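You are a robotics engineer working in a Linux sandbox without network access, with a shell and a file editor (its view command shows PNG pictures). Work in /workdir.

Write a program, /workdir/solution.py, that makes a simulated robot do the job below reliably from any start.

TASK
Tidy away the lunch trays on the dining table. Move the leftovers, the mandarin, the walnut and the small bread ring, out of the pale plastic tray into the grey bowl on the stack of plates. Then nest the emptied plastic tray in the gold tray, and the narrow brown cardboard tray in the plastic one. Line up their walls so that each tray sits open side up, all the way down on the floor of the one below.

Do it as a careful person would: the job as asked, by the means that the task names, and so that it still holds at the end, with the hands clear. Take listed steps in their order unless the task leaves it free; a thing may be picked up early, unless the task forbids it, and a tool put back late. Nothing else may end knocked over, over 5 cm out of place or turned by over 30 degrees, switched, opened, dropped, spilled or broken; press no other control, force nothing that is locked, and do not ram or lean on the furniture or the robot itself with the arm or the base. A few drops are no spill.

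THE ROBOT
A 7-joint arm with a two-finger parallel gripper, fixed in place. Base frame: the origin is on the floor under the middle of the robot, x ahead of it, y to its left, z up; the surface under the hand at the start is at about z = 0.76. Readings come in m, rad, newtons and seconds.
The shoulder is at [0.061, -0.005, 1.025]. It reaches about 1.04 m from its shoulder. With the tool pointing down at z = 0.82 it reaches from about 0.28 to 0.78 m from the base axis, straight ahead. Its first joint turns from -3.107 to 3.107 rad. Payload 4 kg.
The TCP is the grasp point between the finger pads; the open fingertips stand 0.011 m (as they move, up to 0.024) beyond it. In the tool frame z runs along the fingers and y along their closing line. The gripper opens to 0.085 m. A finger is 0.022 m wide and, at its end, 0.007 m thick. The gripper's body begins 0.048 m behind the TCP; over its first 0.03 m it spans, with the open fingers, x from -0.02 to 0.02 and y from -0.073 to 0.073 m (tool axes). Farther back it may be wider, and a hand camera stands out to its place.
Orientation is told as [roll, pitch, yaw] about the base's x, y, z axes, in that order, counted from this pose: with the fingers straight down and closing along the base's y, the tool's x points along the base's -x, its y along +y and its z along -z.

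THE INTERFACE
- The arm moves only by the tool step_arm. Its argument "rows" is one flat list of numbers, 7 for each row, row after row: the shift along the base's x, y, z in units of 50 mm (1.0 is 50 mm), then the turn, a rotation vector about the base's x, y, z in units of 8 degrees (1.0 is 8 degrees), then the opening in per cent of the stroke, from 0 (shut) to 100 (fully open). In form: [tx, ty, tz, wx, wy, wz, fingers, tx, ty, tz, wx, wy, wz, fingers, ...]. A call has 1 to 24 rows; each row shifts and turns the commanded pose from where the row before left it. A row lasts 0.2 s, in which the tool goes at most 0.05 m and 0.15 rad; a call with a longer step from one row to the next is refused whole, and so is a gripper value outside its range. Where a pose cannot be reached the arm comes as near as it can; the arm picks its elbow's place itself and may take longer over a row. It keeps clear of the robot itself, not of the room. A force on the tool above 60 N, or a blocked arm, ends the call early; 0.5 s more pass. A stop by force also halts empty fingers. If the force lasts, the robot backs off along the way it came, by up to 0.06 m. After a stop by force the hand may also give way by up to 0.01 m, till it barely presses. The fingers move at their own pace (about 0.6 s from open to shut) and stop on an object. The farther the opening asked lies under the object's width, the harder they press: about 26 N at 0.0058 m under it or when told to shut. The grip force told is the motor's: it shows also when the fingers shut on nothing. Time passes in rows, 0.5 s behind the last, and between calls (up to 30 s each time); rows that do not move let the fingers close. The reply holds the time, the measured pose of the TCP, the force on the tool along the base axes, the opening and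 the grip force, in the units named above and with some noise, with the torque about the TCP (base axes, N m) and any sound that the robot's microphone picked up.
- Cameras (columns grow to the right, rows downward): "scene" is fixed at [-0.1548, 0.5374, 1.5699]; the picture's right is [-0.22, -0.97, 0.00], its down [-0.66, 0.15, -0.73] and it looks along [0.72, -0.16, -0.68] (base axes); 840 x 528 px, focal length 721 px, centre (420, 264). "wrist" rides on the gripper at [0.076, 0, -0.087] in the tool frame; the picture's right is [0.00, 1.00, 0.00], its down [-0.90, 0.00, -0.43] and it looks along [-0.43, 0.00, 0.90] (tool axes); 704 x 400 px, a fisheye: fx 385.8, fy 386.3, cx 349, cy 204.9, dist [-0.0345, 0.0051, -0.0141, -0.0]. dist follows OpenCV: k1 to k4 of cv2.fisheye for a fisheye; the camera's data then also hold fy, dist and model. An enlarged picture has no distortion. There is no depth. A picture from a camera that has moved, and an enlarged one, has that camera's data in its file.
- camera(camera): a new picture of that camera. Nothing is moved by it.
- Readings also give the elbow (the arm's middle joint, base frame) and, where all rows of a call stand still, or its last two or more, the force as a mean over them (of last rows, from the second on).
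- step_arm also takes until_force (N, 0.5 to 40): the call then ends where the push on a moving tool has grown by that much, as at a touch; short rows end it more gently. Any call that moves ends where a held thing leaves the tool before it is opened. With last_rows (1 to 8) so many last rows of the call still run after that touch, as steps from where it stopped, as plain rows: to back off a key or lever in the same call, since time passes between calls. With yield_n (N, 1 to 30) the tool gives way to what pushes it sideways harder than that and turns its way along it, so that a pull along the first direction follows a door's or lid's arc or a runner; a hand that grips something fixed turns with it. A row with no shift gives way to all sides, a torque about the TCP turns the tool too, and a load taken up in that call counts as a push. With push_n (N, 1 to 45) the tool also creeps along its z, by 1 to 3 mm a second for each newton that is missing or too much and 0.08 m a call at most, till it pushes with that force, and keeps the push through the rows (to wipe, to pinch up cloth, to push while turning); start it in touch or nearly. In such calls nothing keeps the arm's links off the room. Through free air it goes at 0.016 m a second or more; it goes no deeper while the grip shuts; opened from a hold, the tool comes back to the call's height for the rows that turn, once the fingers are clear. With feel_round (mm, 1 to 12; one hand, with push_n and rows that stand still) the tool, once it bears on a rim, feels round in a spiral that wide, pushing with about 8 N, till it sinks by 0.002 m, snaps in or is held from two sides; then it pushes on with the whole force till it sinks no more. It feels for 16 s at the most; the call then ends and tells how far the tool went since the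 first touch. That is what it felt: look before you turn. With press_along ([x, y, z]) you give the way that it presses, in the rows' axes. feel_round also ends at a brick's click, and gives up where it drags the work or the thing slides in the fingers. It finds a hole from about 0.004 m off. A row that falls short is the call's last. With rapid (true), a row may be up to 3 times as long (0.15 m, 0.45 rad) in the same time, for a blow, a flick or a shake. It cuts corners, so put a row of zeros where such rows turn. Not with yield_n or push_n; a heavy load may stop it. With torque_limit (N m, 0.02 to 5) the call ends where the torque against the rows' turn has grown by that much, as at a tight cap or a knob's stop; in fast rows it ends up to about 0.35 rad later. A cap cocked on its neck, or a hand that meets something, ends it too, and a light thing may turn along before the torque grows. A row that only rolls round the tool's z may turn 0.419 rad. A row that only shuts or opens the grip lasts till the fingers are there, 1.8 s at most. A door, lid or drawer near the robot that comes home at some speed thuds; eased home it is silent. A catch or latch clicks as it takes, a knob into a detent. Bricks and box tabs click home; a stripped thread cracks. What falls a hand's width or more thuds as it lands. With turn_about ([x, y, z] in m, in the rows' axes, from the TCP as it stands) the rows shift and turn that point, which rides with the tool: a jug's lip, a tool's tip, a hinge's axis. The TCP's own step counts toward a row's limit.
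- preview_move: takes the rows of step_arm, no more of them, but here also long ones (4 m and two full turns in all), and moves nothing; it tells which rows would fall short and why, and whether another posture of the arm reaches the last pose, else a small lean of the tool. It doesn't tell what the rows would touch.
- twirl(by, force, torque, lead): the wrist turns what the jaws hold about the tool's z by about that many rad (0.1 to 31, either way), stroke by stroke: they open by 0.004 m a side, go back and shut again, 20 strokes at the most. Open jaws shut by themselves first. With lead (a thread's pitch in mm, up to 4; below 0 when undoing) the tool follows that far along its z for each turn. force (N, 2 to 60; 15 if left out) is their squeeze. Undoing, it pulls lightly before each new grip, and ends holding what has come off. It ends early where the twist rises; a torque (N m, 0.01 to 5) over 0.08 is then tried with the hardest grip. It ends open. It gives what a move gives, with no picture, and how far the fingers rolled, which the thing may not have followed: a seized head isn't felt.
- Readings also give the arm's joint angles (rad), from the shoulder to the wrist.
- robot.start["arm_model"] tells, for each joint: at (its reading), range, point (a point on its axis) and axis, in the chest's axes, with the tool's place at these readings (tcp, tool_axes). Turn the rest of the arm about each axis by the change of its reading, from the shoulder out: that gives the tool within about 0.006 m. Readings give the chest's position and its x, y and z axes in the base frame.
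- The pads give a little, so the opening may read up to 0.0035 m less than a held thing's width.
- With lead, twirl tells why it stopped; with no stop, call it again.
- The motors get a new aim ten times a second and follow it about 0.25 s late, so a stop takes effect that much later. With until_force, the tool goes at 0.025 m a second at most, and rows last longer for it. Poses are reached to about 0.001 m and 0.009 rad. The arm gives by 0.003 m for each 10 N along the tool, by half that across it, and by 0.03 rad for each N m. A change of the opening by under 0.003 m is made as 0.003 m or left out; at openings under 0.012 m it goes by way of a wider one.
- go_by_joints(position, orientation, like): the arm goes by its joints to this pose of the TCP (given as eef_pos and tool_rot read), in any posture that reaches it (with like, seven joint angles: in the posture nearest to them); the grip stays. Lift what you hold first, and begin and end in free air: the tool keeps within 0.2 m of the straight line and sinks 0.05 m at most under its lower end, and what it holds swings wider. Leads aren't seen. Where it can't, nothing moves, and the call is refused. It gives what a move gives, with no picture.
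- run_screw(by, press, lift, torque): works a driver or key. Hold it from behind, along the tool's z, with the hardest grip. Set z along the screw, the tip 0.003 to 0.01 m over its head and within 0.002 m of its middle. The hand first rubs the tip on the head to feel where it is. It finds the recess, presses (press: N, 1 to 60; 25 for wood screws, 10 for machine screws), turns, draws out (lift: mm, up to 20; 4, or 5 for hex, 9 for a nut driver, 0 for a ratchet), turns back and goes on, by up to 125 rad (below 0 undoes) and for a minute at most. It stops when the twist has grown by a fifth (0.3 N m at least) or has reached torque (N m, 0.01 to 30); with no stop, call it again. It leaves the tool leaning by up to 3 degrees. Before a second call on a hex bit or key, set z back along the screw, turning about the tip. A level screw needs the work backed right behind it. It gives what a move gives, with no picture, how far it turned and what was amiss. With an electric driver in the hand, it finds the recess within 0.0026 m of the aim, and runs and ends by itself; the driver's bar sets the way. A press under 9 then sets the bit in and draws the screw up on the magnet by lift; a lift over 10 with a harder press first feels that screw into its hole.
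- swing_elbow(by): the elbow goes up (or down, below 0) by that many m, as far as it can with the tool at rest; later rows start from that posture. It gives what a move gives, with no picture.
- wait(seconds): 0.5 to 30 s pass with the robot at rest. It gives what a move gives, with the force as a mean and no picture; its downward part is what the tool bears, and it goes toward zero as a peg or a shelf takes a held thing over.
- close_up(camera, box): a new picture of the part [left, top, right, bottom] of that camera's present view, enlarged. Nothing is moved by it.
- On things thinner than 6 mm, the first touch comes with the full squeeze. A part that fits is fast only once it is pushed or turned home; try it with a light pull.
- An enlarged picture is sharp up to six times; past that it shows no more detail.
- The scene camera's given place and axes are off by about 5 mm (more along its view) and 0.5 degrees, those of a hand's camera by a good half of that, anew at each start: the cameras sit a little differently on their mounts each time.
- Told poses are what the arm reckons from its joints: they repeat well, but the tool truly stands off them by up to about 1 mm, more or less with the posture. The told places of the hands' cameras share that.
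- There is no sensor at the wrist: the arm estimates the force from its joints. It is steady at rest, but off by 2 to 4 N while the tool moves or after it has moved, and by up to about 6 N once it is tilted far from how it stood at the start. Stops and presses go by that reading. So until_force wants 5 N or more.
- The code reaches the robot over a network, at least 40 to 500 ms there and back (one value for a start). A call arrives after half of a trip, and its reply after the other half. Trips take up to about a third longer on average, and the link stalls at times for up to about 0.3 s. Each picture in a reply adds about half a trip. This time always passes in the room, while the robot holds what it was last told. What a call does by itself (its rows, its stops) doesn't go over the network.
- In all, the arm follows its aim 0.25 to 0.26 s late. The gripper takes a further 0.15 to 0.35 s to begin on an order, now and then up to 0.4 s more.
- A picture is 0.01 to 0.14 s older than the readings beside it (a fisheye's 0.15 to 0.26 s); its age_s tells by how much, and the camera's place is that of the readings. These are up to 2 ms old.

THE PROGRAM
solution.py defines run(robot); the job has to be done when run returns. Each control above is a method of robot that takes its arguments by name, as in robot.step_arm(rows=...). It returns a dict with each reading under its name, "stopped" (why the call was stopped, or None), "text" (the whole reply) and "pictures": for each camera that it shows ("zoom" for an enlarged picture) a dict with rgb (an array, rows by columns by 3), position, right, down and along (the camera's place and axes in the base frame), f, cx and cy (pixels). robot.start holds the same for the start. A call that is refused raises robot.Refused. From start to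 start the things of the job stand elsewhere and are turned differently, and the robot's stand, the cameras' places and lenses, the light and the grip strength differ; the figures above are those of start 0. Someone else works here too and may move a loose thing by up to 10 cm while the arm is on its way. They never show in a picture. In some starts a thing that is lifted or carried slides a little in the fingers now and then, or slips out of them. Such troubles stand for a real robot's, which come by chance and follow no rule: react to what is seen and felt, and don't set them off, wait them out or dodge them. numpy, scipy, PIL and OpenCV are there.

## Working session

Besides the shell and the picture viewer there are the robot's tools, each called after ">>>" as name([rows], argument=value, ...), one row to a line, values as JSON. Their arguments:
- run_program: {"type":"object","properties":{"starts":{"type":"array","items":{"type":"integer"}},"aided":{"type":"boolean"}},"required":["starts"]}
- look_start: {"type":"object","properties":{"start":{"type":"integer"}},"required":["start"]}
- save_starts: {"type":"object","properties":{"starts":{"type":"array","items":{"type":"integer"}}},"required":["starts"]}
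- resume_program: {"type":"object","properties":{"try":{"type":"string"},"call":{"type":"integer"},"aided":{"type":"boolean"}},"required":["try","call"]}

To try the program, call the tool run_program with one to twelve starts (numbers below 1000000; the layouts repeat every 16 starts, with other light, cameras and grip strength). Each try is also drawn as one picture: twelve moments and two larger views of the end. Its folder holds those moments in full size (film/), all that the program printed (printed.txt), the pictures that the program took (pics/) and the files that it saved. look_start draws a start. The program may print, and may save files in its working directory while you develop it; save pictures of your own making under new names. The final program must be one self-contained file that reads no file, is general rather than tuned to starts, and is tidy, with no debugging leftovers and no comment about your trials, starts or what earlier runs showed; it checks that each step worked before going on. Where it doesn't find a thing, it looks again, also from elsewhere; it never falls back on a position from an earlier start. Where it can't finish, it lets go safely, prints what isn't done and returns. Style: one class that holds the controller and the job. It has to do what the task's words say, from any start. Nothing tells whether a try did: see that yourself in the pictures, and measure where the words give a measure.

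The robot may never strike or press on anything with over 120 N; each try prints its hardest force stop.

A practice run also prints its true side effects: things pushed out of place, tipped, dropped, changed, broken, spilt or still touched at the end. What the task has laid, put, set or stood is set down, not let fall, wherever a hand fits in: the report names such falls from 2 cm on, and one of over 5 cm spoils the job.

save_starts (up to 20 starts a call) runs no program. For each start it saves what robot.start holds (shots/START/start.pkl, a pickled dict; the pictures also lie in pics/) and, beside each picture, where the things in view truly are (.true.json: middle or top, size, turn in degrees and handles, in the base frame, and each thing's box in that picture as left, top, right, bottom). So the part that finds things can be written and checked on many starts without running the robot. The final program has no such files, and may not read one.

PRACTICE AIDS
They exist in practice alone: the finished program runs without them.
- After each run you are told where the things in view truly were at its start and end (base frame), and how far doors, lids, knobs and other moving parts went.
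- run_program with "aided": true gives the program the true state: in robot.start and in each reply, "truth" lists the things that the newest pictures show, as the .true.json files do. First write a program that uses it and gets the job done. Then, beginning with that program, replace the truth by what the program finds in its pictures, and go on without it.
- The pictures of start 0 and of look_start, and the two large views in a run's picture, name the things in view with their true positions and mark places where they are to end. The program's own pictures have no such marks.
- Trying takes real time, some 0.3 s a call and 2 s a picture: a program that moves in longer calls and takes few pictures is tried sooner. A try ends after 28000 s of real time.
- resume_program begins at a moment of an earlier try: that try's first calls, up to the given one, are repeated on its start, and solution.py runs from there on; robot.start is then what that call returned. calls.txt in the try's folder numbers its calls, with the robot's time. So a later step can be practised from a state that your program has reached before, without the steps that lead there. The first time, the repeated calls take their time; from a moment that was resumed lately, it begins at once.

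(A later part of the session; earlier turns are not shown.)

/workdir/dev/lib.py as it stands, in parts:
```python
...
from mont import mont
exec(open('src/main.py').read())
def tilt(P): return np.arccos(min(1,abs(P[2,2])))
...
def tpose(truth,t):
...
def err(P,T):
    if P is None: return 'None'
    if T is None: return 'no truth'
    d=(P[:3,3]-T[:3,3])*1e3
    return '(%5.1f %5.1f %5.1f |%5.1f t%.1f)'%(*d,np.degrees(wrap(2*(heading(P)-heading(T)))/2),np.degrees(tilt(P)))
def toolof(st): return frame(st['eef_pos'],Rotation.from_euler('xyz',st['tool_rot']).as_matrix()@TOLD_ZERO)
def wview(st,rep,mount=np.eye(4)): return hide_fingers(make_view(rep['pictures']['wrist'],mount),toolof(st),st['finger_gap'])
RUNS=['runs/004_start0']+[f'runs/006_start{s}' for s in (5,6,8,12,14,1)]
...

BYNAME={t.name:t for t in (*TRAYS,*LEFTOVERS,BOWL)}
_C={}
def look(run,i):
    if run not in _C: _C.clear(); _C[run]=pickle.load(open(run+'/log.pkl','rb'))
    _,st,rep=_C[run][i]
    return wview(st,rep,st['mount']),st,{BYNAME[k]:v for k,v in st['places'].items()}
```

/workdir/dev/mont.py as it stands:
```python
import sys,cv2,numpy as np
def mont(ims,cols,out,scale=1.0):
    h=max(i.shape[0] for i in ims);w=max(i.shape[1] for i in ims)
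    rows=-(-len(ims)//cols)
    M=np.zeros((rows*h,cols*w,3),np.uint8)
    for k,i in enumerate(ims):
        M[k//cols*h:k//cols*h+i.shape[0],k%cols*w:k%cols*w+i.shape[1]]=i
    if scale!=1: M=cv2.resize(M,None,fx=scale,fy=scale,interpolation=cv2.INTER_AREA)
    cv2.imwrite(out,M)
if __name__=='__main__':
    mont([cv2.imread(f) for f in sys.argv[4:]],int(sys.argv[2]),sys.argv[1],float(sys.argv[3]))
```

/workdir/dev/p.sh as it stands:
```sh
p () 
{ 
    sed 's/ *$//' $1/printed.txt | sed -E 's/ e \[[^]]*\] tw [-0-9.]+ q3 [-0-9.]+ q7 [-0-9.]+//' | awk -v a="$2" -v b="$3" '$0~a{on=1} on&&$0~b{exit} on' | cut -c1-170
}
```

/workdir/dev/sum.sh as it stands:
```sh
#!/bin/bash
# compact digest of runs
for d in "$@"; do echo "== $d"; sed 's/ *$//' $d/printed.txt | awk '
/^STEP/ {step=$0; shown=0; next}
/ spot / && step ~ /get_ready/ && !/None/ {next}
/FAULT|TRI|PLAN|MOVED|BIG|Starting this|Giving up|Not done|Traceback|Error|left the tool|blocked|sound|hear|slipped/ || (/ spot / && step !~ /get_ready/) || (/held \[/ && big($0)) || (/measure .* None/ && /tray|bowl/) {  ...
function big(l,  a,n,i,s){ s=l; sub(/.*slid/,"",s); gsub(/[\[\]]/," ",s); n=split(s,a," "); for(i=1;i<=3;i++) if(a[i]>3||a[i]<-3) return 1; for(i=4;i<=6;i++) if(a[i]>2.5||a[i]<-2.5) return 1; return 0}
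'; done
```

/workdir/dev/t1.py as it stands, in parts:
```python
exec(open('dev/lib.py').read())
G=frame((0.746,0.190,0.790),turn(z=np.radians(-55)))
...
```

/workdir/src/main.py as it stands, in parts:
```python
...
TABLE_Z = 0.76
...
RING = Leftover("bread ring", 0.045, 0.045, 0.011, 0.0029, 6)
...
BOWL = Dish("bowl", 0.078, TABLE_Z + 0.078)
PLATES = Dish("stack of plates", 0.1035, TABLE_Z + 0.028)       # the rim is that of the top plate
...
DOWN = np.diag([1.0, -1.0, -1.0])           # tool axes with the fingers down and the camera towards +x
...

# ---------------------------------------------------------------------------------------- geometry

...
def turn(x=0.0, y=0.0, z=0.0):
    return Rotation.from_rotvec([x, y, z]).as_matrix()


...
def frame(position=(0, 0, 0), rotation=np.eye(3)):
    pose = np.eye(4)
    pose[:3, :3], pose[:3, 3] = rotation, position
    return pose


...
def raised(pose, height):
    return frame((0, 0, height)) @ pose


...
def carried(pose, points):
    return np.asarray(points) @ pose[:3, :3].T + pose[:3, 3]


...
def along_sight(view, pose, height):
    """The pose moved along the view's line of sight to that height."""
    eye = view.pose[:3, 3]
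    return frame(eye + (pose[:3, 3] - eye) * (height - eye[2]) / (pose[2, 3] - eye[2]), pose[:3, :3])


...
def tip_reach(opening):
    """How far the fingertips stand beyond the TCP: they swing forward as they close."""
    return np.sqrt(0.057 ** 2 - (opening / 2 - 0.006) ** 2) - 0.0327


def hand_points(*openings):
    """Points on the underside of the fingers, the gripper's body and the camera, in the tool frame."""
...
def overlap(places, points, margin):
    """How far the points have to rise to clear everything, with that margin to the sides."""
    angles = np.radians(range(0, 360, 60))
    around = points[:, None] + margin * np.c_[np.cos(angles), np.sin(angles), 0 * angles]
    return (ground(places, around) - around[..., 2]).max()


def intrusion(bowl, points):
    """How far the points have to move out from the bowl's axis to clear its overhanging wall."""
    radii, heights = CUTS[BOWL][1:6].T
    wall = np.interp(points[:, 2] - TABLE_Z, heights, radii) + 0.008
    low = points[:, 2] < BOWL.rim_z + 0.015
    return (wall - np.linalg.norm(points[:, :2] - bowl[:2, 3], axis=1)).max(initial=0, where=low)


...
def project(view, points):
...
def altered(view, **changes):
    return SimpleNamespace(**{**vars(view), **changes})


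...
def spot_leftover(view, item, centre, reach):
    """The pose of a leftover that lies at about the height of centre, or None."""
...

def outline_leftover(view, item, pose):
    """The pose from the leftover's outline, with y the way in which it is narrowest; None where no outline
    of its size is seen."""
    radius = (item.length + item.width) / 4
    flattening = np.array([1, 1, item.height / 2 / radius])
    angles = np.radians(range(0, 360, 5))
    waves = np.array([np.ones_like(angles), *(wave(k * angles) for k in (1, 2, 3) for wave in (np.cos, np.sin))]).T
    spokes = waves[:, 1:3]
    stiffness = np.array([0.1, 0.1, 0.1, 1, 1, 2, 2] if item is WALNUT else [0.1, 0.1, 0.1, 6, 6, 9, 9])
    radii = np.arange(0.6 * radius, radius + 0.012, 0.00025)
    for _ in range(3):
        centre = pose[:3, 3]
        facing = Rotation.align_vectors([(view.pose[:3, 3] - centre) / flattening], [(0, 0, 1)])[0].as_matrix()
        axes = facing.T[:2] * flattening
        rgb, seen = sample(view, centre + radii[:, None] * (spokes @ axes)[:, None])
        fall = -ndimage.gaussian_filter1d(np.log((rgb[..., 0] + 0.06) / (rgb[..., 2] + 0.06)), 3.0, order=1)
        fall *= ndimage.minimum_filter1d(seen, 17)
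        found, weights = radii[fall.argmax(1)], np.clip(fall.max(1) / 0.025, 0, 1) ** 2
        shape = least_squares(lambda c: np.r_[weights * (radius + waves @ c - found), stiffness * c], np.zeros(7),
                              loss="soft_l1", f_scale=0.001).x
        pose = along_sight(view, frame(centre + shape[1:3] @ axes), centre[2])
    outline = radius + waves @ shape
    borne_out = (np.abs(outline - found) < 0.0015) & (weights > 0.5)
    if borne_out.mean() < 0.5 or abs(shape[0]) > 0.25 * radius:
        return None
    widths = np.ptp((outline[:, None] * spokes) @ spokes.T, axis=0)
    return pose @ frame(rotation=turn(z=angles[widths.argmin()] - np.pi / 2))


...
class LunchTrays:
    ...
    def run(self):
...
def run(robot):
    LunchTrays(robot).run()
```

```bash
cd /workdir && dev/sum.sh runs/021_start0 | awk '!/PLAN/ || !(n++%2)' | cut -c1-170 | head -90
```

```text
== runs/021_start0
STEP clear_leftover mandarin t=18.1
   FAULT drop mandarin r 0.099 [0.4227 0.5564 0.8764 h161.6 t0.5]
Starting this step again: the mandarin slipped out of the fingers.
   TRI mandarin true rb 0.132 rp 0.125 z 0.044 tilt [152] err(-1.1 6.1 -9.4 |0.0) -> err(1.7 1.7 -0.9 |0.0)
   PLAN [0.4287 0.5247 0.8140 h-95.0 t0.0] open 70.0 centre x -0.0 deep 9.0 off -30 intr 0.0 1.1s
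   FAULT drop mandarin r 0.112 [0.4307 0.5478 0.8750 h42.1 t0.1]
Starting this step again: the mandarin slipped out of the fingers.
   measure mandarin [0.4275 0.5783 0.7940 h-20.0 t0.0] err(-3.5 8.3 -13.0 |0.0) BIG
   TRI mandarin true rb 0.095 rp 0.083 z 0.047 tilt [121] err(-3.5 8.3 -13.0 |0.0) BIG -> err(-0.7 1.1 -0.5 |0.0)
   PLAN [0.4303 0.5711 0.8174 h-60.0 t0.0] open 70.0 centre x 0.0 deep 9.0 off -8 intr 0.0 1.0s
   FAULT drop mandarin r 0.129 [0.4487 0.5398 0.8758 h-5.3 t0.5]
Starting this step again: the mandarin slipped out of the fingers.
STEP clear_leftover walnut t=167.5
   FAULT drop walnut r 0.093 [0.4414 0.5810 0.8675 h-26.2 t0.1]
Starting this step again: the walnut slipped out of the fingers.
   TRI walnut true rb 0.086 rp 0.073 z 0.029 tilt [42] err(0.9 1.7 -3.5 |-12.0) -> err(-0.8 2.7 -1.5 |-32.0)
   PLAN [0.4384 0.5939 0.8022 h-35.0 t17.2] open 45.0 centre x 3.0 deep 9.0 off 3 intr 0.0 1.0s
   FAULT drop walnut r 0.116 [0.4419 0.5547 0.8675 h-123.2 t8.7]
Starting this step again: the walnut slipped out of the fingers.
   MOVED bowl [0.3710 0.6440 0.8380 h-136.0 t0.0] -> [0.3640 0.6460 0.8380 h-138.0 t0.0]
   TRI walnut true rb 0.131 rp 0.117 z 0.028 tilt [46] err(1.0 2.1 -3.6 |-29.0) -> err(1.8 0.9 2.9 |-4.0)
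   PLAN [0.4322 0.5356 0.8066 h-50.0 t25.8] open 51.2 centre x -6.0 deep 9.0 off 8 intr 0.0 1.0s
   FAULT drop walnut r 0.105 [0.4554 0.5941 0.8676 h93.7 t23.0]
Starting this step again: the walnut slipped out of the fingers.
   TRI walnut true rb 0.082 rp 0.064 z 0.028 tilt [82] err(-0.8 2.8 -2.5 |-4.0) -> err(-0.2 3.7 4.5 |26.0)
   PLAN [0.4350 0.5919 0.8028 h-55.0 t34.4] open 46.9 centre x -3.0 deep 9.0 off -19 intr 0.0 1.0s
Starting this step again: the walnut is not where it was.
   TRI walnut true rb 0.078 rp 0.062 z 0.028 tilt [82] err(1.0 1.8 -2.5 |-9.0) -> err(0.6 1.4 2.5 |-19.0)
   PLAN [0.4346 0.5980 0.8048 h-30.0 t8.6] open 51.8 centre x 0.0 deep 9.0 off 5 intr 0.0 0.8s
STEP clear_leftover bread ring t=330.4
   FAULT drop bread ring r 0.087 [0.4366 0.6076 0.8599 h-68.1 t3.4]
Starting this step again: the bread ring slipped out of the fingers.
   TRI bread ring true rb 0.087 rp 0.065 z 0.017 tilt [180] err(0.5 1.4 0.5 |0.0) -> err(1.3 1.0 -1.5 |0.0)
   PLAN [0.4407 0.6069 0.7993 h-44.2 t35.0] open 59.0 centre x 9.1 deep -0.9 off -19 intr 0.0 1.0s
   mv t=388.4 n1 [0.4402 0.6064 0.8000 h-43.9 t35.1] e [-0.1  0.4  0.4] tw -1.53 q3 -0.28 q7 -1.40 F [-1.3, -1.8, 0.3] ask 42.1 gap 39.7/10.4  ['heard: crash']
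Starting this step again: the fingers found no hold on the bread ring.
   MOVED bread ring [0.4380 0.6070 0.7770 h57.0 t0.0] -> [-115.0920 -129.4230 -60.0050 h68.0 t0.0]
   measure bread ring [0.4378 0.6059 0.7775 h-55.0 t0.0] err(115529.8 130028.9 60782.5 |0.0) BIG
   TRI bread ring true rb 173.921 rp 173.927 z -60.765 tilt [180] err(115529.8 130028.9 60782.5 |0.0) BIG -> err(115528.9 130028.6 60781.5 |0.0) BIG
   confirm bread ring [0.4352 0.6078 0.7765 h-55.0 t0.0] err(115527.2 130030.8 60781.5 |0.0) BIG
   PLAN [0.4368 0.6057 0.7990 h-44.7 t26.1] open 59.0 centre x 7.5 deep 0.4 off -15 intr 0.0 0.9s
Starting this step again: the fingers found no hold on the bread ring.
   measure bread ring [0.4382 0.6051 0.7775 h-60.0 t0.0] err(115530.2 130028.1 60782.5 |0.0) BIG
   TRI bread ring true rb 173.922 rp 173.928 z -60.765 tilt [180] err(115530.2 130028.1 60782.5 |0.0) BIG -> err(115529.7 130029.1 60782.0 |0.0) BIG
   confirm bread ring [0.4349 0.6107 0.7770 h-60.0 t0.0] err(115526.9 130033.7 60782.0 |0.0) BIG
   PLAN [0.4366 0.6086 0.7996 h-34.5 t26.0] open 59.0 centre x 7.5 deep 0.3 off -6 intr 0.0 0.8s
Starting this step again: the fingers found no hold on the bread ring.
   measure bread ring [0.4373 0.6074 0.7775 h-55.0 t0.0] err(115529.3 130030.4 60782.5 |0.0) BIG
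   TRI bread ring true rb 173.921 rp 173.927 z -60.765 tilt [180] err(115529.3 130030.4 60782.5 |0.0) BIG -> err(115529.3 130030.4 60782.5 |0.0) BIG
   confirm bread ring [0.4335 0.6114 0.7775 h-50.0 t0.0] err(115525.5 130034.4 60782.5 |0.0) BIG
   PLAN [0.4376 0.6076 0.7994 h-34.4 t34.6] open 59.0 centre x 7.9 deep 0.7 off -6 intr 0.0 0.9s
Starting this step again: the fingers found no hold on the bread ring.
   spot bread ring None
   measure bread ring [0.4376 0.6076 0.7775 h-60.0 t0.0] err(115529.6 130030.6 60782.5 |0.0) BIG
   measure bread ring [0.4391 0.6111 0.7775 h-60.0 t0.0] err(115531.1 130034.1 60782.5 |0.0) BIG
   TRI bread ring true rb 173.921 rp 173.927 z -60.765 tilt [180] err(115531.1 130034.1 60782.5 |0.0) BIG -> err(115531.1 130034.1 60782.5 |0.0) BIG
   confirm bread ring [0.4349 0.6098 0.7775 h-50.0 t0.0] err(115526.9 130032.8 60782.5 |0.0) BIG
   PLAN [0.4402 0.6036 0.7996 h-44.5 t26.4] open 59.0 centre x 2.5 deep -1.6 off -16 intr 0.0 0.9s
Starting this step again: the fingers found no hold on the bread ring.
   measure bread ring [0.4368 0.6071 0.7775 h-50.0 t0.0] err(115528.8 130030.1 60782.5 |0.0) BIG
   TRI bread ring true rb 173.921 rp 173.927 z -60.765 tilt [180] err(115528.8 130030.1 60782.5 |0.0) BIG -> err(115528.9 130029.9 60786.0 |0.0) BIG
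Starting this step again: the bread ring is not where it was.
   spot bread ring None
   measure bread ring [0.4368 0.6078 0.7775 h-60.0 t0.0] err(115528.8 130030.8 60782.5 |0.0) BIG
   spot bread ring [0.4430 0.6054 0.7735 h-65.0 t0.0] err(115535.0 130028.4 60778.5 |0.0) BIG
   spot bread ring None
   spot bread ring None
   spot bread ring None
   spot bread ring None
   spot bread ring None
   spot bread ring None
   spot bread ring None
   spot bread ring None
   spot bread ring None
Giving up on this step: the bread ring is nowhere to be seen.
STEP clear_leftover bread ring t=741.4
   spot bread ring None
   measure bread ring [0.4385 0.6058 0.7775 h-60.0 t0.0] err(115530.5 130028.8 60782.5 |0.0) BIG
   measure bread ring [0.4395 0.6076 0.7775 h-55.0 t0.0] err(115531.5 130030.6 60782.5 |0.0) BIG
   TRI bread ring true rb 173.920 rp 173.925 z -60.765 tilt [180] err(115531.5 130030.6 60782.5 |0.0) BIG -> err(115531.5 130030.6 60782.5 |0.0) BIG
   PLAN [0.4429 0.6031 0.7994 h-44.3 t35.0] open 59.0 centre x 7.9 deep 0.7 off -16 intr 0.0 1.0s
Starting this step again: the bread ring is not where it was.
   measure bread ring [0.4365 0.6086 0.7775 h-55.0 t0.0] err(115528.5 130031.6 60782.5 |0.0) BIG
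   TRI bread ring true rb 173.921 rp 173.927 z -60.765 tilt [180] err(115528.5 130031.6 60782.5 |0.0) BIG -> err(115528.5 130031.6 60782.5 |0.0) BIG
Starting this step again: the bread ring is not where it was.
   spot bread ring None
   measure bread ring [0.4377 0.6089 0.7775 h-65.0 t0.0] err(115529.7 130031.9 60782.5 |0.0) BIG
   measure bread ring [0.4371 0.6086 0.7775 h-50.0 t0.0] err(115529.1 130031.6 60782.5 |0.0) BIG
   TRI bread ring true rb 173.921 rp 173.927 z -60.765 tilt [180] err(115529.1 130031.6 60782.5 |0.0) BIG -> err(115529.1 130031.6 60782.5 |0.0) BIG
```

```bash
cd /workdir && . dev/p.sh; p runs/021_start0 'FAULT drop bread' 'MOVED bread' | cut -c1-150; echo; p runs/021_start41 'FAULT drop bread' 'Giving' | grep -v ' mv ' | head -30;  p runs/021_start38 'FAULT drop bread' 'Giving' | grep 'look\|TRI\|Start' | cut -c1-60 | head -60 | tr '\n' ' ' | sed 's/  */ /g'
```

```text
   FAULT drop bread ring r 0.087 [0.4366 0.6076 0.8599 h-68.1 t3.4]
Starting this step again: the bread ring slipped out of the fingers.
   mv t=360.5 n2 [0.4332 0.6037 0.9200 h111.9 t3.5] F [2.6, -0.3, -1.8] ask 42.1 gap 42.2/0.1
   mv t=362.4 n6 [0.3366 0.6461 1.0082 h118.8 t9.2] F [1.2, 1.3, -2.7] ask 85.0 gap 85.1/0.0
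   look 58
   measure bowl [0.3610 0.6470 0.8380 h0.0 t0.0] err(0.0 0.0 0.0 |0.0)
   measure mandarin [0.3752 0.6712 0.8000 h-45.0 t0.0] err(1.2 -0.8 -1.0 |0.0)
   measure walnut [0.3311 0.6410 0.7915 h110.0 t0.0] err(0.1 3.0 0.5 |-5.0)
   measure bread ring None
   mv t=365.9 n14 [0.6096 0.4050 0.9553 h86.9 t1.1] F [0.9, 0.3, -2.0] ask 85.0 gap 85.1/0.1
   look 59
     fit plastic tray [0.6091 0.3804 0.7850 h-44.9 t0.0] 0.76 199
   measure plastic tray [0.6091 0.3804 0.7850 h-44.9 t0.0] err(-0.9 0.4 -0.0 |0.1)
   measure mandarin None
   measure walnut None
   measure bread ring None
   mv t=371.8 n21 [0.4517 0.5844 0.9471 h-27.5 t4.6] F [1.0, -1.9, -2.8] ask 85.0 gap 85.1/0.1
   look 60
   measure bread ring [0.4385 0.6084 0.7775 h-45.0 t0.0] err(0.5 1.4 0.5 |0.0)
   mv t=373.9 n7 [0.4432 0.5768 0.9463 h-66.5 t3.4] F [0.4, 0.5, -0.9] ask 85.0 gap 85.1/0.1
   look 61
   mv t=377.5 n15 [0.4521 0.5969 0.9484 h13.7 t6.9] F [-0.6, -0.5, -2.0] ask 85.0 gap 85.1/0.0
   look 62
   TRI bread ring true rb 0.087 rp 0.065 z 0.017 tilt [180] err(0.5 1.4 0.5 |0.0) -> err(1.3 1.0 -1.5 |0.0)
   PLAN [0.4408 0.6056 0.7996 h-44.4 t26.4] open 59.0 centre x 8.2 deep -1.0 off -18 intr 0.0 1.0s
   mv t=381.6 n12 [0.4726 0.5684 0.8981 h-44.4 t26.4] F [0.5, 0.9, -2.3] ask 59.0 gap 59.2/0.1
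   mv t=382.5 n2 [0.4567 0.5870 0.8489 h-44.4 t26.4] F [1.0, 0.1, -1.6] ask 59.0 gap 59.2/0.1
   look 63
   confirm bread ring [0.4372 0.6114 0.7755 h-85.0 t0.0] err(-0.8 4.4 -1.5 |0.0)
   PLAN [0.4407 0.6069 0.7993 h-44.2 t35.0] open 59.0 centre x 9.1 deep -0.9 off -19 intr 0.0 1.0s
   mv t=384.7 n3 [0.4502 0.5963 0.8198 h-44.2 t35.0] F [-1.1, 0.3, -3.0] ask 59.0 gap 59.2/0.0
   mv t=387.3 n10 [0.4407 0.6069 0.7993 h-44.2 t35.0] F [1.1, -0.5, -1.7] ask 59.0 gap 59.2/0.1
   mv t=388.4 n1 [0.4402 0.6064 0.8000 h-43.9 t35.1] F [-1.3, -1.8, 0.3] ask 42.1 gap 39.7/10.4  ['heard: crash']
   mv t=389.6 n1 [0.4401 0.6068 0.8004 h-43.9 t35.1] F [0.7, 0.3, -0.3] ask 46.1 gap 46.4/0.0
   mv t=390.7 n1 [0.4405 0.6069 0.7995 h-43.9 t35.1] F [0.6, 0.3, -0.2] ask 41.1 gap 41.3/0.0
   mv t=391.9 n1 [0.4406 0.6069 0.7996 h-43.9 t35.1] F [0.7, 0.2, -0.3] ask 45.1 gap 45.1/0.1
   mv t=392.9 n1 [0.4406 0.6069 0.7996 h-43.9 t35.1] F [0.7, 0.3, -0.2] ask 40.1 gap 40.3/0.1
   mv t=394.1 n1 [0.4406 0.6069 0.7996 h-43.9 t35.1] F [0.7, 0.3, -0.2] ask 44.1 gap 44.5/0.1
   mv t=395.3 n1 [0.4406 0.6069 0.7996 h-43.9 t35.1] F [0.7, 0.2, -0.3] ask 39.1 gap 39.0/0.1
   mv t=396.6 n1 [0.4406 0.6069 0.7996 h-43.9 t35.1] F [0.7, 0.3, -0.2] ask 43.1 gap 43.2/0.1
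   mv t=397.5 n1 [0.4406 0.6069 0.7996 h-43.9 t35.1] F [0.7, 0.2, -0.2] ask 38.1 gap 38.4/0.1
   mv t=398.8 n1 [0.4406 0.6069 0.7996 h-43.9 t35.1] F [0.7, 0.3, -0.2] ask 42.1 gap 42.2/0.0
   mv t=399.9 n1 [0.4406 0.6069 0.7996 h-43.9 t35.1] F [0.7, 0.3, -0.2] ask 37.1 gap 37.1/0.1
   mv t=401.2 n1 [0.4406 0.6069 0.7996 h-43.9 t35.1] F [0.7, 0.3, -0.2] ask 41.1 gap 41.3/0.1
   mv t=402.1 n1 [0.4406 0.6069 0.7996 h-43.9 t35.1] F [0.7, 0.3, -0.2] ask 36.1 gap 36.5/0.0
   mv t=403.4 n1 [0.4406 0.6069 0.7996 h-43.9 t35.1] F [0.7, 0.2, -0.2] ask 40.1 gap 40.3/0.1
   mv t=404.5 n1 [0.4406 0.6069 0.7996 h-43.9 t35.1] F [0.7, 0.3, -0.2] ask 35.1 gap 35.2/0.1
   mv t=405.8 n1 [0.4406 0.6069 0.7996 h-43.9 t35.1] F [0.7, 0.3, -0.2] ask 39.1 gap 39.0/0.0
   mv t=406.9 n1 [0.4406 0.6069 0.7996 h-43.9 t35.1] F [0.7, 0.3, -0.2] ask 34.1 gap 34.6/0.2
   mv t=408.2 n1 [0.4406 0.6069 0.7996 h-43.9 t35.1] F [0.7, 0.3, -0.2] ask 38.1 gap 38.4/0.1
   mv t=409.1 n1 [0.4406 0.6069 0.7996 h-43.9 t35.1] F [0.7, 0.3, -0.2] ask 33.1 gap 33.3/0.1
   mv t=410.4 n1 [0.4406 0.6069 0.7996 h-43.9 t35.1] F [0.7, 0.3, -0.2] ask 37.1 gap 37.1/0.0
   mv t=411.5 n1 [0.4406 0.6069 0.7996 h-43.9 t35.1] F [0.7, 0.3, -0.2] ask 32.1 gap 32.3/0.0
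   mv t=412.7 n1 [0.4406 0.6069 0.7996 h-43.9 t35.1] F [0.7, 0.3, -0.2] ask 59.0 gap 59.2/0.0
   mv t=414.4 n6 [0.4617 0.5835 0.8444 h-44.2 t35.0] F [0.3, 0.8, -2.5] ask 59.0 gap 59.2/0.1
Starting this step again: the fingers found no hold on the bread ring.
   mv t=415.4 n2 [0.4615 0.5834 0.9200 h-44.4 t35.1] F [1.1, 2.1, -2.1] ask 59.0 gap 59.2/0.1
   mv t=417.5 n8 [0.3759 0.6197 1.0070 h-20.6 t6.9] F [1.3, 1.5, -3.0] ask 85.0 gap 85.1/0.1
   look 64

   FAULT drop bread ring r 0.088 [0.3492 0.5733 0.8598 h-116.2 t0.5]
Starting this step again: the bread ring slipped out of the fingers.
   look 53
   measure bowl [0.2980 0.6450 0.8380 h0.0 t0.0] err(-1.0 -1.0 0.0 |0.0)
   measure mandarin [0.3094 0.6558 0.8000 h-60.0 t0.0] err(-2.6 -1.2 1.0 |0.0)
   measure walnut [0.2727 0.6345 0.7915 h55.0 t0.0] err(1.7 1.5 0.5 |-16.0)
   measure bread ring None
   look 54
     fit plastic tray [0.5374 0.3802 0.7860 h-44.9 t0.0] 0.78 200
   measure plastic tray [0.5374 0.3802 0.7860 h-44.9 t0.0] err(0.4 -1.8 1.0 |0.1)
   measure mandarin None
   measure walnut None
   measure bread ring None
   look 55
   measure bread ring None
   look 56
   measure bread ring [0.3592 0.5644 0.7819 h35.0 t0.0] err(0.2 -1.6 -7.1 |0.0)
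   look 57
   measure bread ring None
   look 58
   measure bread ring [0.3608 0.5600 0.7874 h50.0 t0.0] err(1.8 -6.0 -1.6 |0.0)
   look 59
   look 60
   TRI bread ring true rb 0.100 rp 0.087 z 0.029 tilt [147] err(1.8 -6.0 -1.6 |0.0) -> err(1.8 -6.0 -1.6 |0.0)
   PLAN [0.3715 0.5591 0.8026 h-4.9 t25.8] open 53.0 centre x -3.0 deep 3.5 off 49 intr 0.0 1.0s
   look 61
Starting this step again: the bread ring is not where it was.
   look 62
   measure bowl [0.2980 0.6450 0.8380 h0.0 t0.0] err(-1.0 -1.0 0.0 |0.0)
   measure mandarin [0.3097 0.6558 0.8000 h-70.0 t0.0] err(-2.3 -1.2 1.0 |0.0)
Starting this step again: the bread ring slipped out of the look 54 look 55 look 56 look 57 look 58 TRI bread ring true rb 0.121 rp 0.111 z 0.029 tilt [34] e look 59 Starting this step again: the bread ring is not where it was look 60 look 61 look 62 look 63 look 64 TRI bread ring true rb 0.121 rp 0.111 z 0.029 tilt [34] e look 65 Starting this step again: the bread ring is not where it was look 66 look 67 look 68 look 69 look 70 TRI bread ring true rb 0.121 rp 0.111 z 0.029 tilt [34] e look 71 Starting this step again: the bread ring is not where it was look 72 look 73 look 74 look 75 look 76 TRI bread ring true rb 0.121 rp 0.110 z 0.029 tilt [34] e look 77 Starting this step again: the bread ring is not where it was look 78 look 79 look 80 look 81 look 82 TRI bread ring true rb 0.121 rp 0.111 z 0.029 tilt [34] e look 83 Starting this step again: the bread ring is not where it was look 84 look 85 look 86 look 87 look 88 TRI bread ring true rb 0.122 rp 0.112 z 0.029 tilt [34] e look 89 Starting this step again: the bread ring is not where it was look 90 look 91 look 92 look 93 look 94 TRI bread ring true rb 0.121 rp 0.111 z 0.029 tilt [34] e look 95 Starting this step again: the bread ring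 slipped out of the look 96 look 97 look 98 
```

```bash
cd /workdir && cat > dev/crop.py <<'E'
exec(open('dev/lib.py').read())
def crop(run,i,item,half=70,scale=2):
    v,st,pl=look(run,i); T=tpose(_C[run][i][2]['truth'],item)
    if T is None or abs(T[0,3])>2: T=pl.get(item,LAST[0])
    LAST[0]=T
    u=project(v,T[:3,3]).astype(int); im=cv2.copyMakeBorder(_C[run][i][2]['pictures']['wrist']['rgb'][...,::-1],200,200,200,200,0)
    im=cv2.resize(im[u[1]+200-half:u[1]+200+half,u[0]+200-half:u[0]+200+half],None,fx=scale,fy=scale,interpolation=cv2.INTER_CUBIC)
    cv2.putText(im,f'{run[-2:]} {i}',(3,16),0,0.55,(0,0,255),2); return im
LAST=[None]
E
python3 - <<'E'
exec(open('dev/crop.py').read())
ims=[crop('runs/021_start0',i,RING,90,1.6) for i in (60,62,63,66,69)]+[crop('runs/021_start41',i,RING,90,1.6) for i in (55,56,58,59,61)]+[crop('runs/021_start38',i,RING,90,1.6) for i in (56,57,59,98,101)]
mont(ims,5,'dev/m.png',1.0)
E
```

```text
Traceback (most recent call last):
  File "<stdin>", line 2, in <module>
  File "<string>", line 3, in crop
  File "<string>", line 57, in look
KeyError: 'stack of plates'
```

View /workdir/dev/m.png

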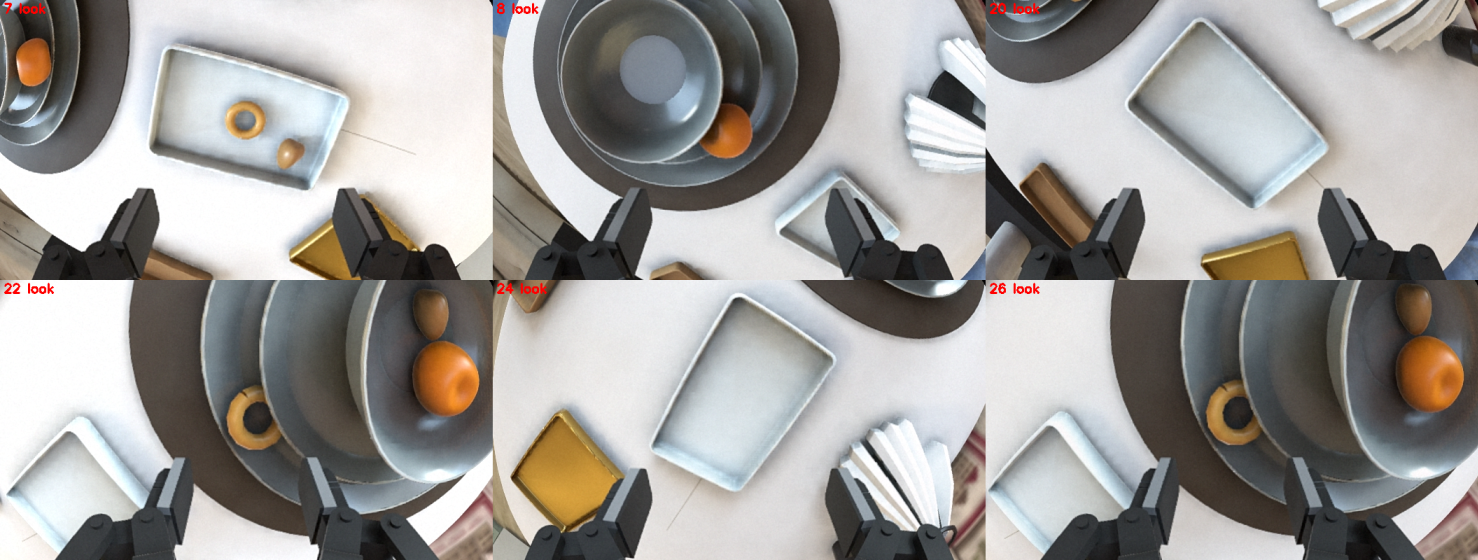

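```bash
cd /workdir && sed -i 's/(\*TRAYS,\*LEFTOVERS,BOWL)}/(*TRAYS,*LEFTOVERS,BOWL,PLATES)}/' dev/lib.py && python3 - <<'E'
exec(open('dev/crop.py').read())
ims=[crop('runs/021_start0',i,RING,90,1.6) for i in (60,62,63,66,69)]+[crop('runs/021_start41',i,RING,90,1.6) for i in (55,56,58,59,61)]+[crop('runs/021_start38',i,RING,90,1.6) for i in (56,57,59,98,101)]
mont(ims,5,'dev/m.png',1.0)
E
```

```text
(no output)
```

View /workdir/dev/m.png

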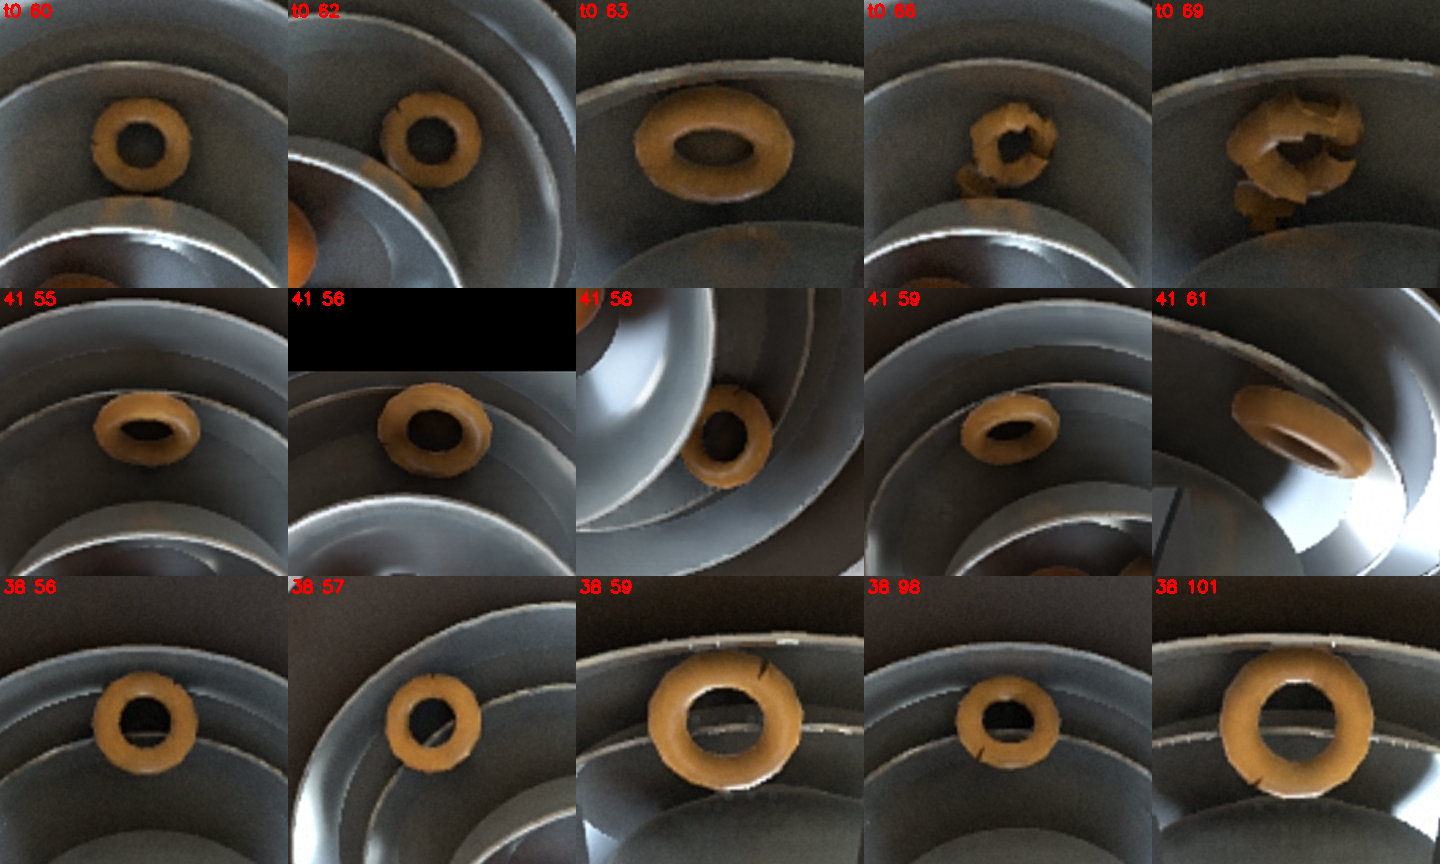

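```bash
cd /workdir && python3 - <<'E'
exec(open('dev/lib.py').read())
for name,rp,z,off in (('flat',0.065,0.0175,0.011),('flat',0.06,0.0175,0.011),('flat22',0.065,0.0175,0.022),('slope',0.087,0.029,0.012),('slope',0.078,0.023,0.011),('bridge',0.111,0.029,0.011),('under',0.1185,0.021,0.011)):
    pl={PLATES:frame((0,0,PLATES.rim_z))}; bowl=frame((-off,0,BOWL.rim_z)); c=np.array([rp,0,TABLE_Z+z]); res=[]
    for lean,shift,room in product(np.arange(-0.5,0.81,0.05),np.arange(-0.009,0.0091,0.001),(0.008,0.014)):
        P=frame(c,DOWN@turn(y=-lean))@frame((shift,0,-(tip_reach(0.043)-0.008)))
        pts=hand_points(0.043,0.045+room)
        P=raised(P,max(overlap(pl,carried(P,pts),0.001)+0.0005,0))
        L=np.linalg.inv(P)@np.r_[c,1]; x,deep=L[0],tip_reach(0.043)-L[2]
        if intrusion(bowl,carried(P,pts))<0.003: res.append((min(deep,0.011-abs(x)),lean,x,deep,room))
    res.sort(reverse=True); print(name,rp,[(round(r[0]*1e3,1),round(r[1],2),round(r[2]*1e3,1),round(r[3]*1e3,1),r[4]) for r in res[:3]])
E
```

```text
flat 0.065 [(np.float64(3.7), np.float64(0.5), np.float64(7.3), np.float64(3.7), 0.014), (np.float64(3.7), np.float64(0.5), np.float64(7.3), np.float64(3.7), 0.008), (np.float64(3.5), np.float64(0.65), np.float64(7.4), np.float64(3.5), 0.014)]
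flat 0.06 [(np.float64(3.5), np.float64(0.65), np.float64(7.4), np.float64(3.5), 0.014), (np.float64(3.5), np.float64(0.65), np.float64(7.4), np.float64(3.5), 0.008), (np.float64(3.5), np.float64(0.8), np.float64(7.5), np.float64(3.6), 0.014)]
flat22 0.065 [(np.float64(3.7), np.float64(0.35), np.float64(6.6), np.float64(3.7), 0.014), (np.float64(3.7), np.float64(0.35), np.float64(6.6), np.float64(3.7), 0.008), (np.float64(3.7), np.float64(0.4), np.float64(6.8), np.float64(3.7), 0.014)]
slope 0.087 [(np.float64(4.8), np.float64(0.8), np.float64(6.2), np.float64(4.9), 0.008), (np.float64(4.7), np.float64(0.8), np.float64(6.3), np.float64(5.8), 0.008), (np.float64(4.6), np.float64(0.8), np.float64(6.4), np.float64(6.7), 0.008)]
slope 0.078 [(np.float64(5.7), np.float64(0.8), np.float64(5.3), np.float64(5.8), 0.008), (np.float64(5.6), np.float64(0.8), np.float64(5.4), np.float64(6.7), 0.008), (np.float64(5.6), np.float64(0.75), np.float64(5.4), np.float64(6.5), 0.008)]
bridge 0.111 [(np.float64(8.0), np.float64(-0.25), np.float64(-2.0), np.float64(8.0), 0.014), (np.float64(8.0), np.float64(-0.25), np.float64(-2.0), np.float64(8.0), 0.008), (np.float64(8.0), np.float64(-0.3), np.float64(-2.0), np.float64(8.0), 0.014)]
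under 0.1185 [(np.float64(4.3), np.float64(0.8), np.float64(6.7), np.float64(4.4), 0.008), (np.float64(4.2), np.float64(0.8), np.float64(6.8), np.float64(5.3), 0.008), (np.float64(4.1), np.float64(0.75), np.float64(6.9), np.float64(4.9), 0.008)]
```

```bash
cd /workdir && python3 - <<'E'
exec(open('dev/lib.py').read())
src=open('src/main.py').read()
i=src.index('def outline_leftover'); j=src.index('# ------',i); base=src[i:j]
def variant(st,tol=0.25):
    exec(base.replace('[0.1, 0.1, 0.1, 6, 6, 9, 9]',st).replace('0.25 * radius','%f * radius'%tol),globals())
def sight(v,guess,out,slants):
    for sl in slants:
        plane=frame(guess,turn(z=out)@turn(y=sl))
        p=spot_leftover(altered(v,pose=np.linalg.inv(plane)@v.pose),RING,np.zeros(3),0.03)
        if p is not None: return sl,along_sight(v,plane@p,guess[2])
    return None,None
for run,idx in (('runs/021_start41',(55,56,57,58,59,60,64,65,66)),('runs/021_start38',(56,57,58,98,99,100)),('runs/021_start0',(60,61,62))):
    for i in idx:
        v,st,pl=look(run,i); T=tpose(_C[run][i][2]['truth'],RING)
        if T is None: print(run,i,'no truth'); continue
        d=T[:2,3]-pl.get(BOWL,pl[PLATES])[:2,3]; out=np.arctan2(d[1],d[0]); row=[]
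        for stf,slants in (('[0.1, 0.1, 0.1, 6, 6, 9, 9]',(0,)),('[0.1, 0.1, 0.1, 6, 6, 9, 9]',(0,-0.5)),('[0.1, 0.1, 0.1, 1, 1, 9, 9]',(0,)),('[0.1, 0.1, 0.1, 1, 1, 9, 9]',(0,-0.5)),('[0.1, 0.1, 0.1, 2, 2, 9, 9]',(0,-0.5))):
            variant(stf); sl,P=sight(v,T[:3,3]+(0.003,0,0),out,slants)
            row.append('     None      ' if P is None else '%4.1f(%4.1f %4.1f)'%(sl,*(P[:2,3]-T[:2,3])*1e3))
        print(run[-2:],i,*row)
E
```

```text
41 55      None       -0.5( 0.1 -1.0)      None       -0.5( 0.1 -1.0) -0.5( 0.1 -1.0)
41 56  0.0( 0.3 -1.4)  0.0( 0.3 -1.4)  0.0( 0.3 -1.4)  0.0( 0.3 -1.4)  0.0( 0.3 -1.4)
41 57      None       -0.5(-0.1 -0.9)      None       -0.5(-0.1 -0.9) -0.5(-0.1 -0.9)
41 58  0.0( 2.0 -5.3)  0.0( 2.0 -5.3)  0.0( 2.1 -5.2)  0.0( 2.1 -5.2)  0.0( 2.1 -5.2)
41 59      None       -0.5(-0.9 -1.0)      None       -0.5(-0.9 -1.0) -0.5(-0.9 -1.0)
41 60      None       -0.5( 0.4 -1.5)      None       -0.5( 0.5 -1.5) -0.5( 0.4 -1.4)
41 64      None       -0.5(-0.3 -1.0)      None       -0.5(-0.3 -1.1) -0.5(-0.3 -1.1)
41 65  0.0( 0.4 -1.7)  0.0( 0.4 -1.7)  0.0( 0.4 -1.7)  0.0( 0.4 -1.7)  0.0( 0.4 -1.7)
41 66      None       -0.5( 0.0 -1.3)      None       -0.5( 0.1 -1.3) -0.5( 0.1 -1.3)
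38 56  0.0( 0.1  1.6)  0.0( 0.1  1.6)  0.0( 0.1  1.7)  0.0( 0.1  1.7)  0.0( 0.1  1.6)
38 57  0.0( 0.9  1.1)  0.0( 0.9  1.1)  0.0( 0.9  1.1)  0.0( 0.9  1.1)  0.0( 0.9  1.1)
38 58  0.0(-0.0  1.0)  0.0(-0.0  1.0)  0.0(-0.0  1.0)  0.0(-0.0  1.0)  0.0( 0.0  1.0)
38 98  0.0( 0.5  1.5)  0.0( 0.5  1.5)  0.0( 0.4  1.5)  0.0( 0.4  1.5)  0.0( 0.4  1.5)
38 99  0.0( 0.5  1.4)  0.0( 0.5  1.4)  0.0( 0.5  1.4)  0.0( 0.5  1.4)  0.0( 0.5  1.4)
38 100  0.0( 0.1  1.9)  0.0( 0.1  1.9)  0.0( 0.1  1.9)  0.0( 0.1  1.9)  0.0( 0.1  1.9)
t0 60  0.0( 0.4  1.7)  0.0( 0.4  1.7)  0.0( 0.4  1.7)  0.0( 0.4  1.7)  0.0( 0.4  1.7)
t0 61  0.0( 1.5  0.4)  0.0( 1.5  0.4)  0.0( 1.5  0.4)  0.0( 1.5  0.4)  0.0( 1.5  0.4)
t0 62  0.0( 2.0  1.1)  0.0( 2.0  1.1)  0.0( 2.0  1.0)  0.0( 2.0  1.0)  0.0( 2.0  1.1)
```

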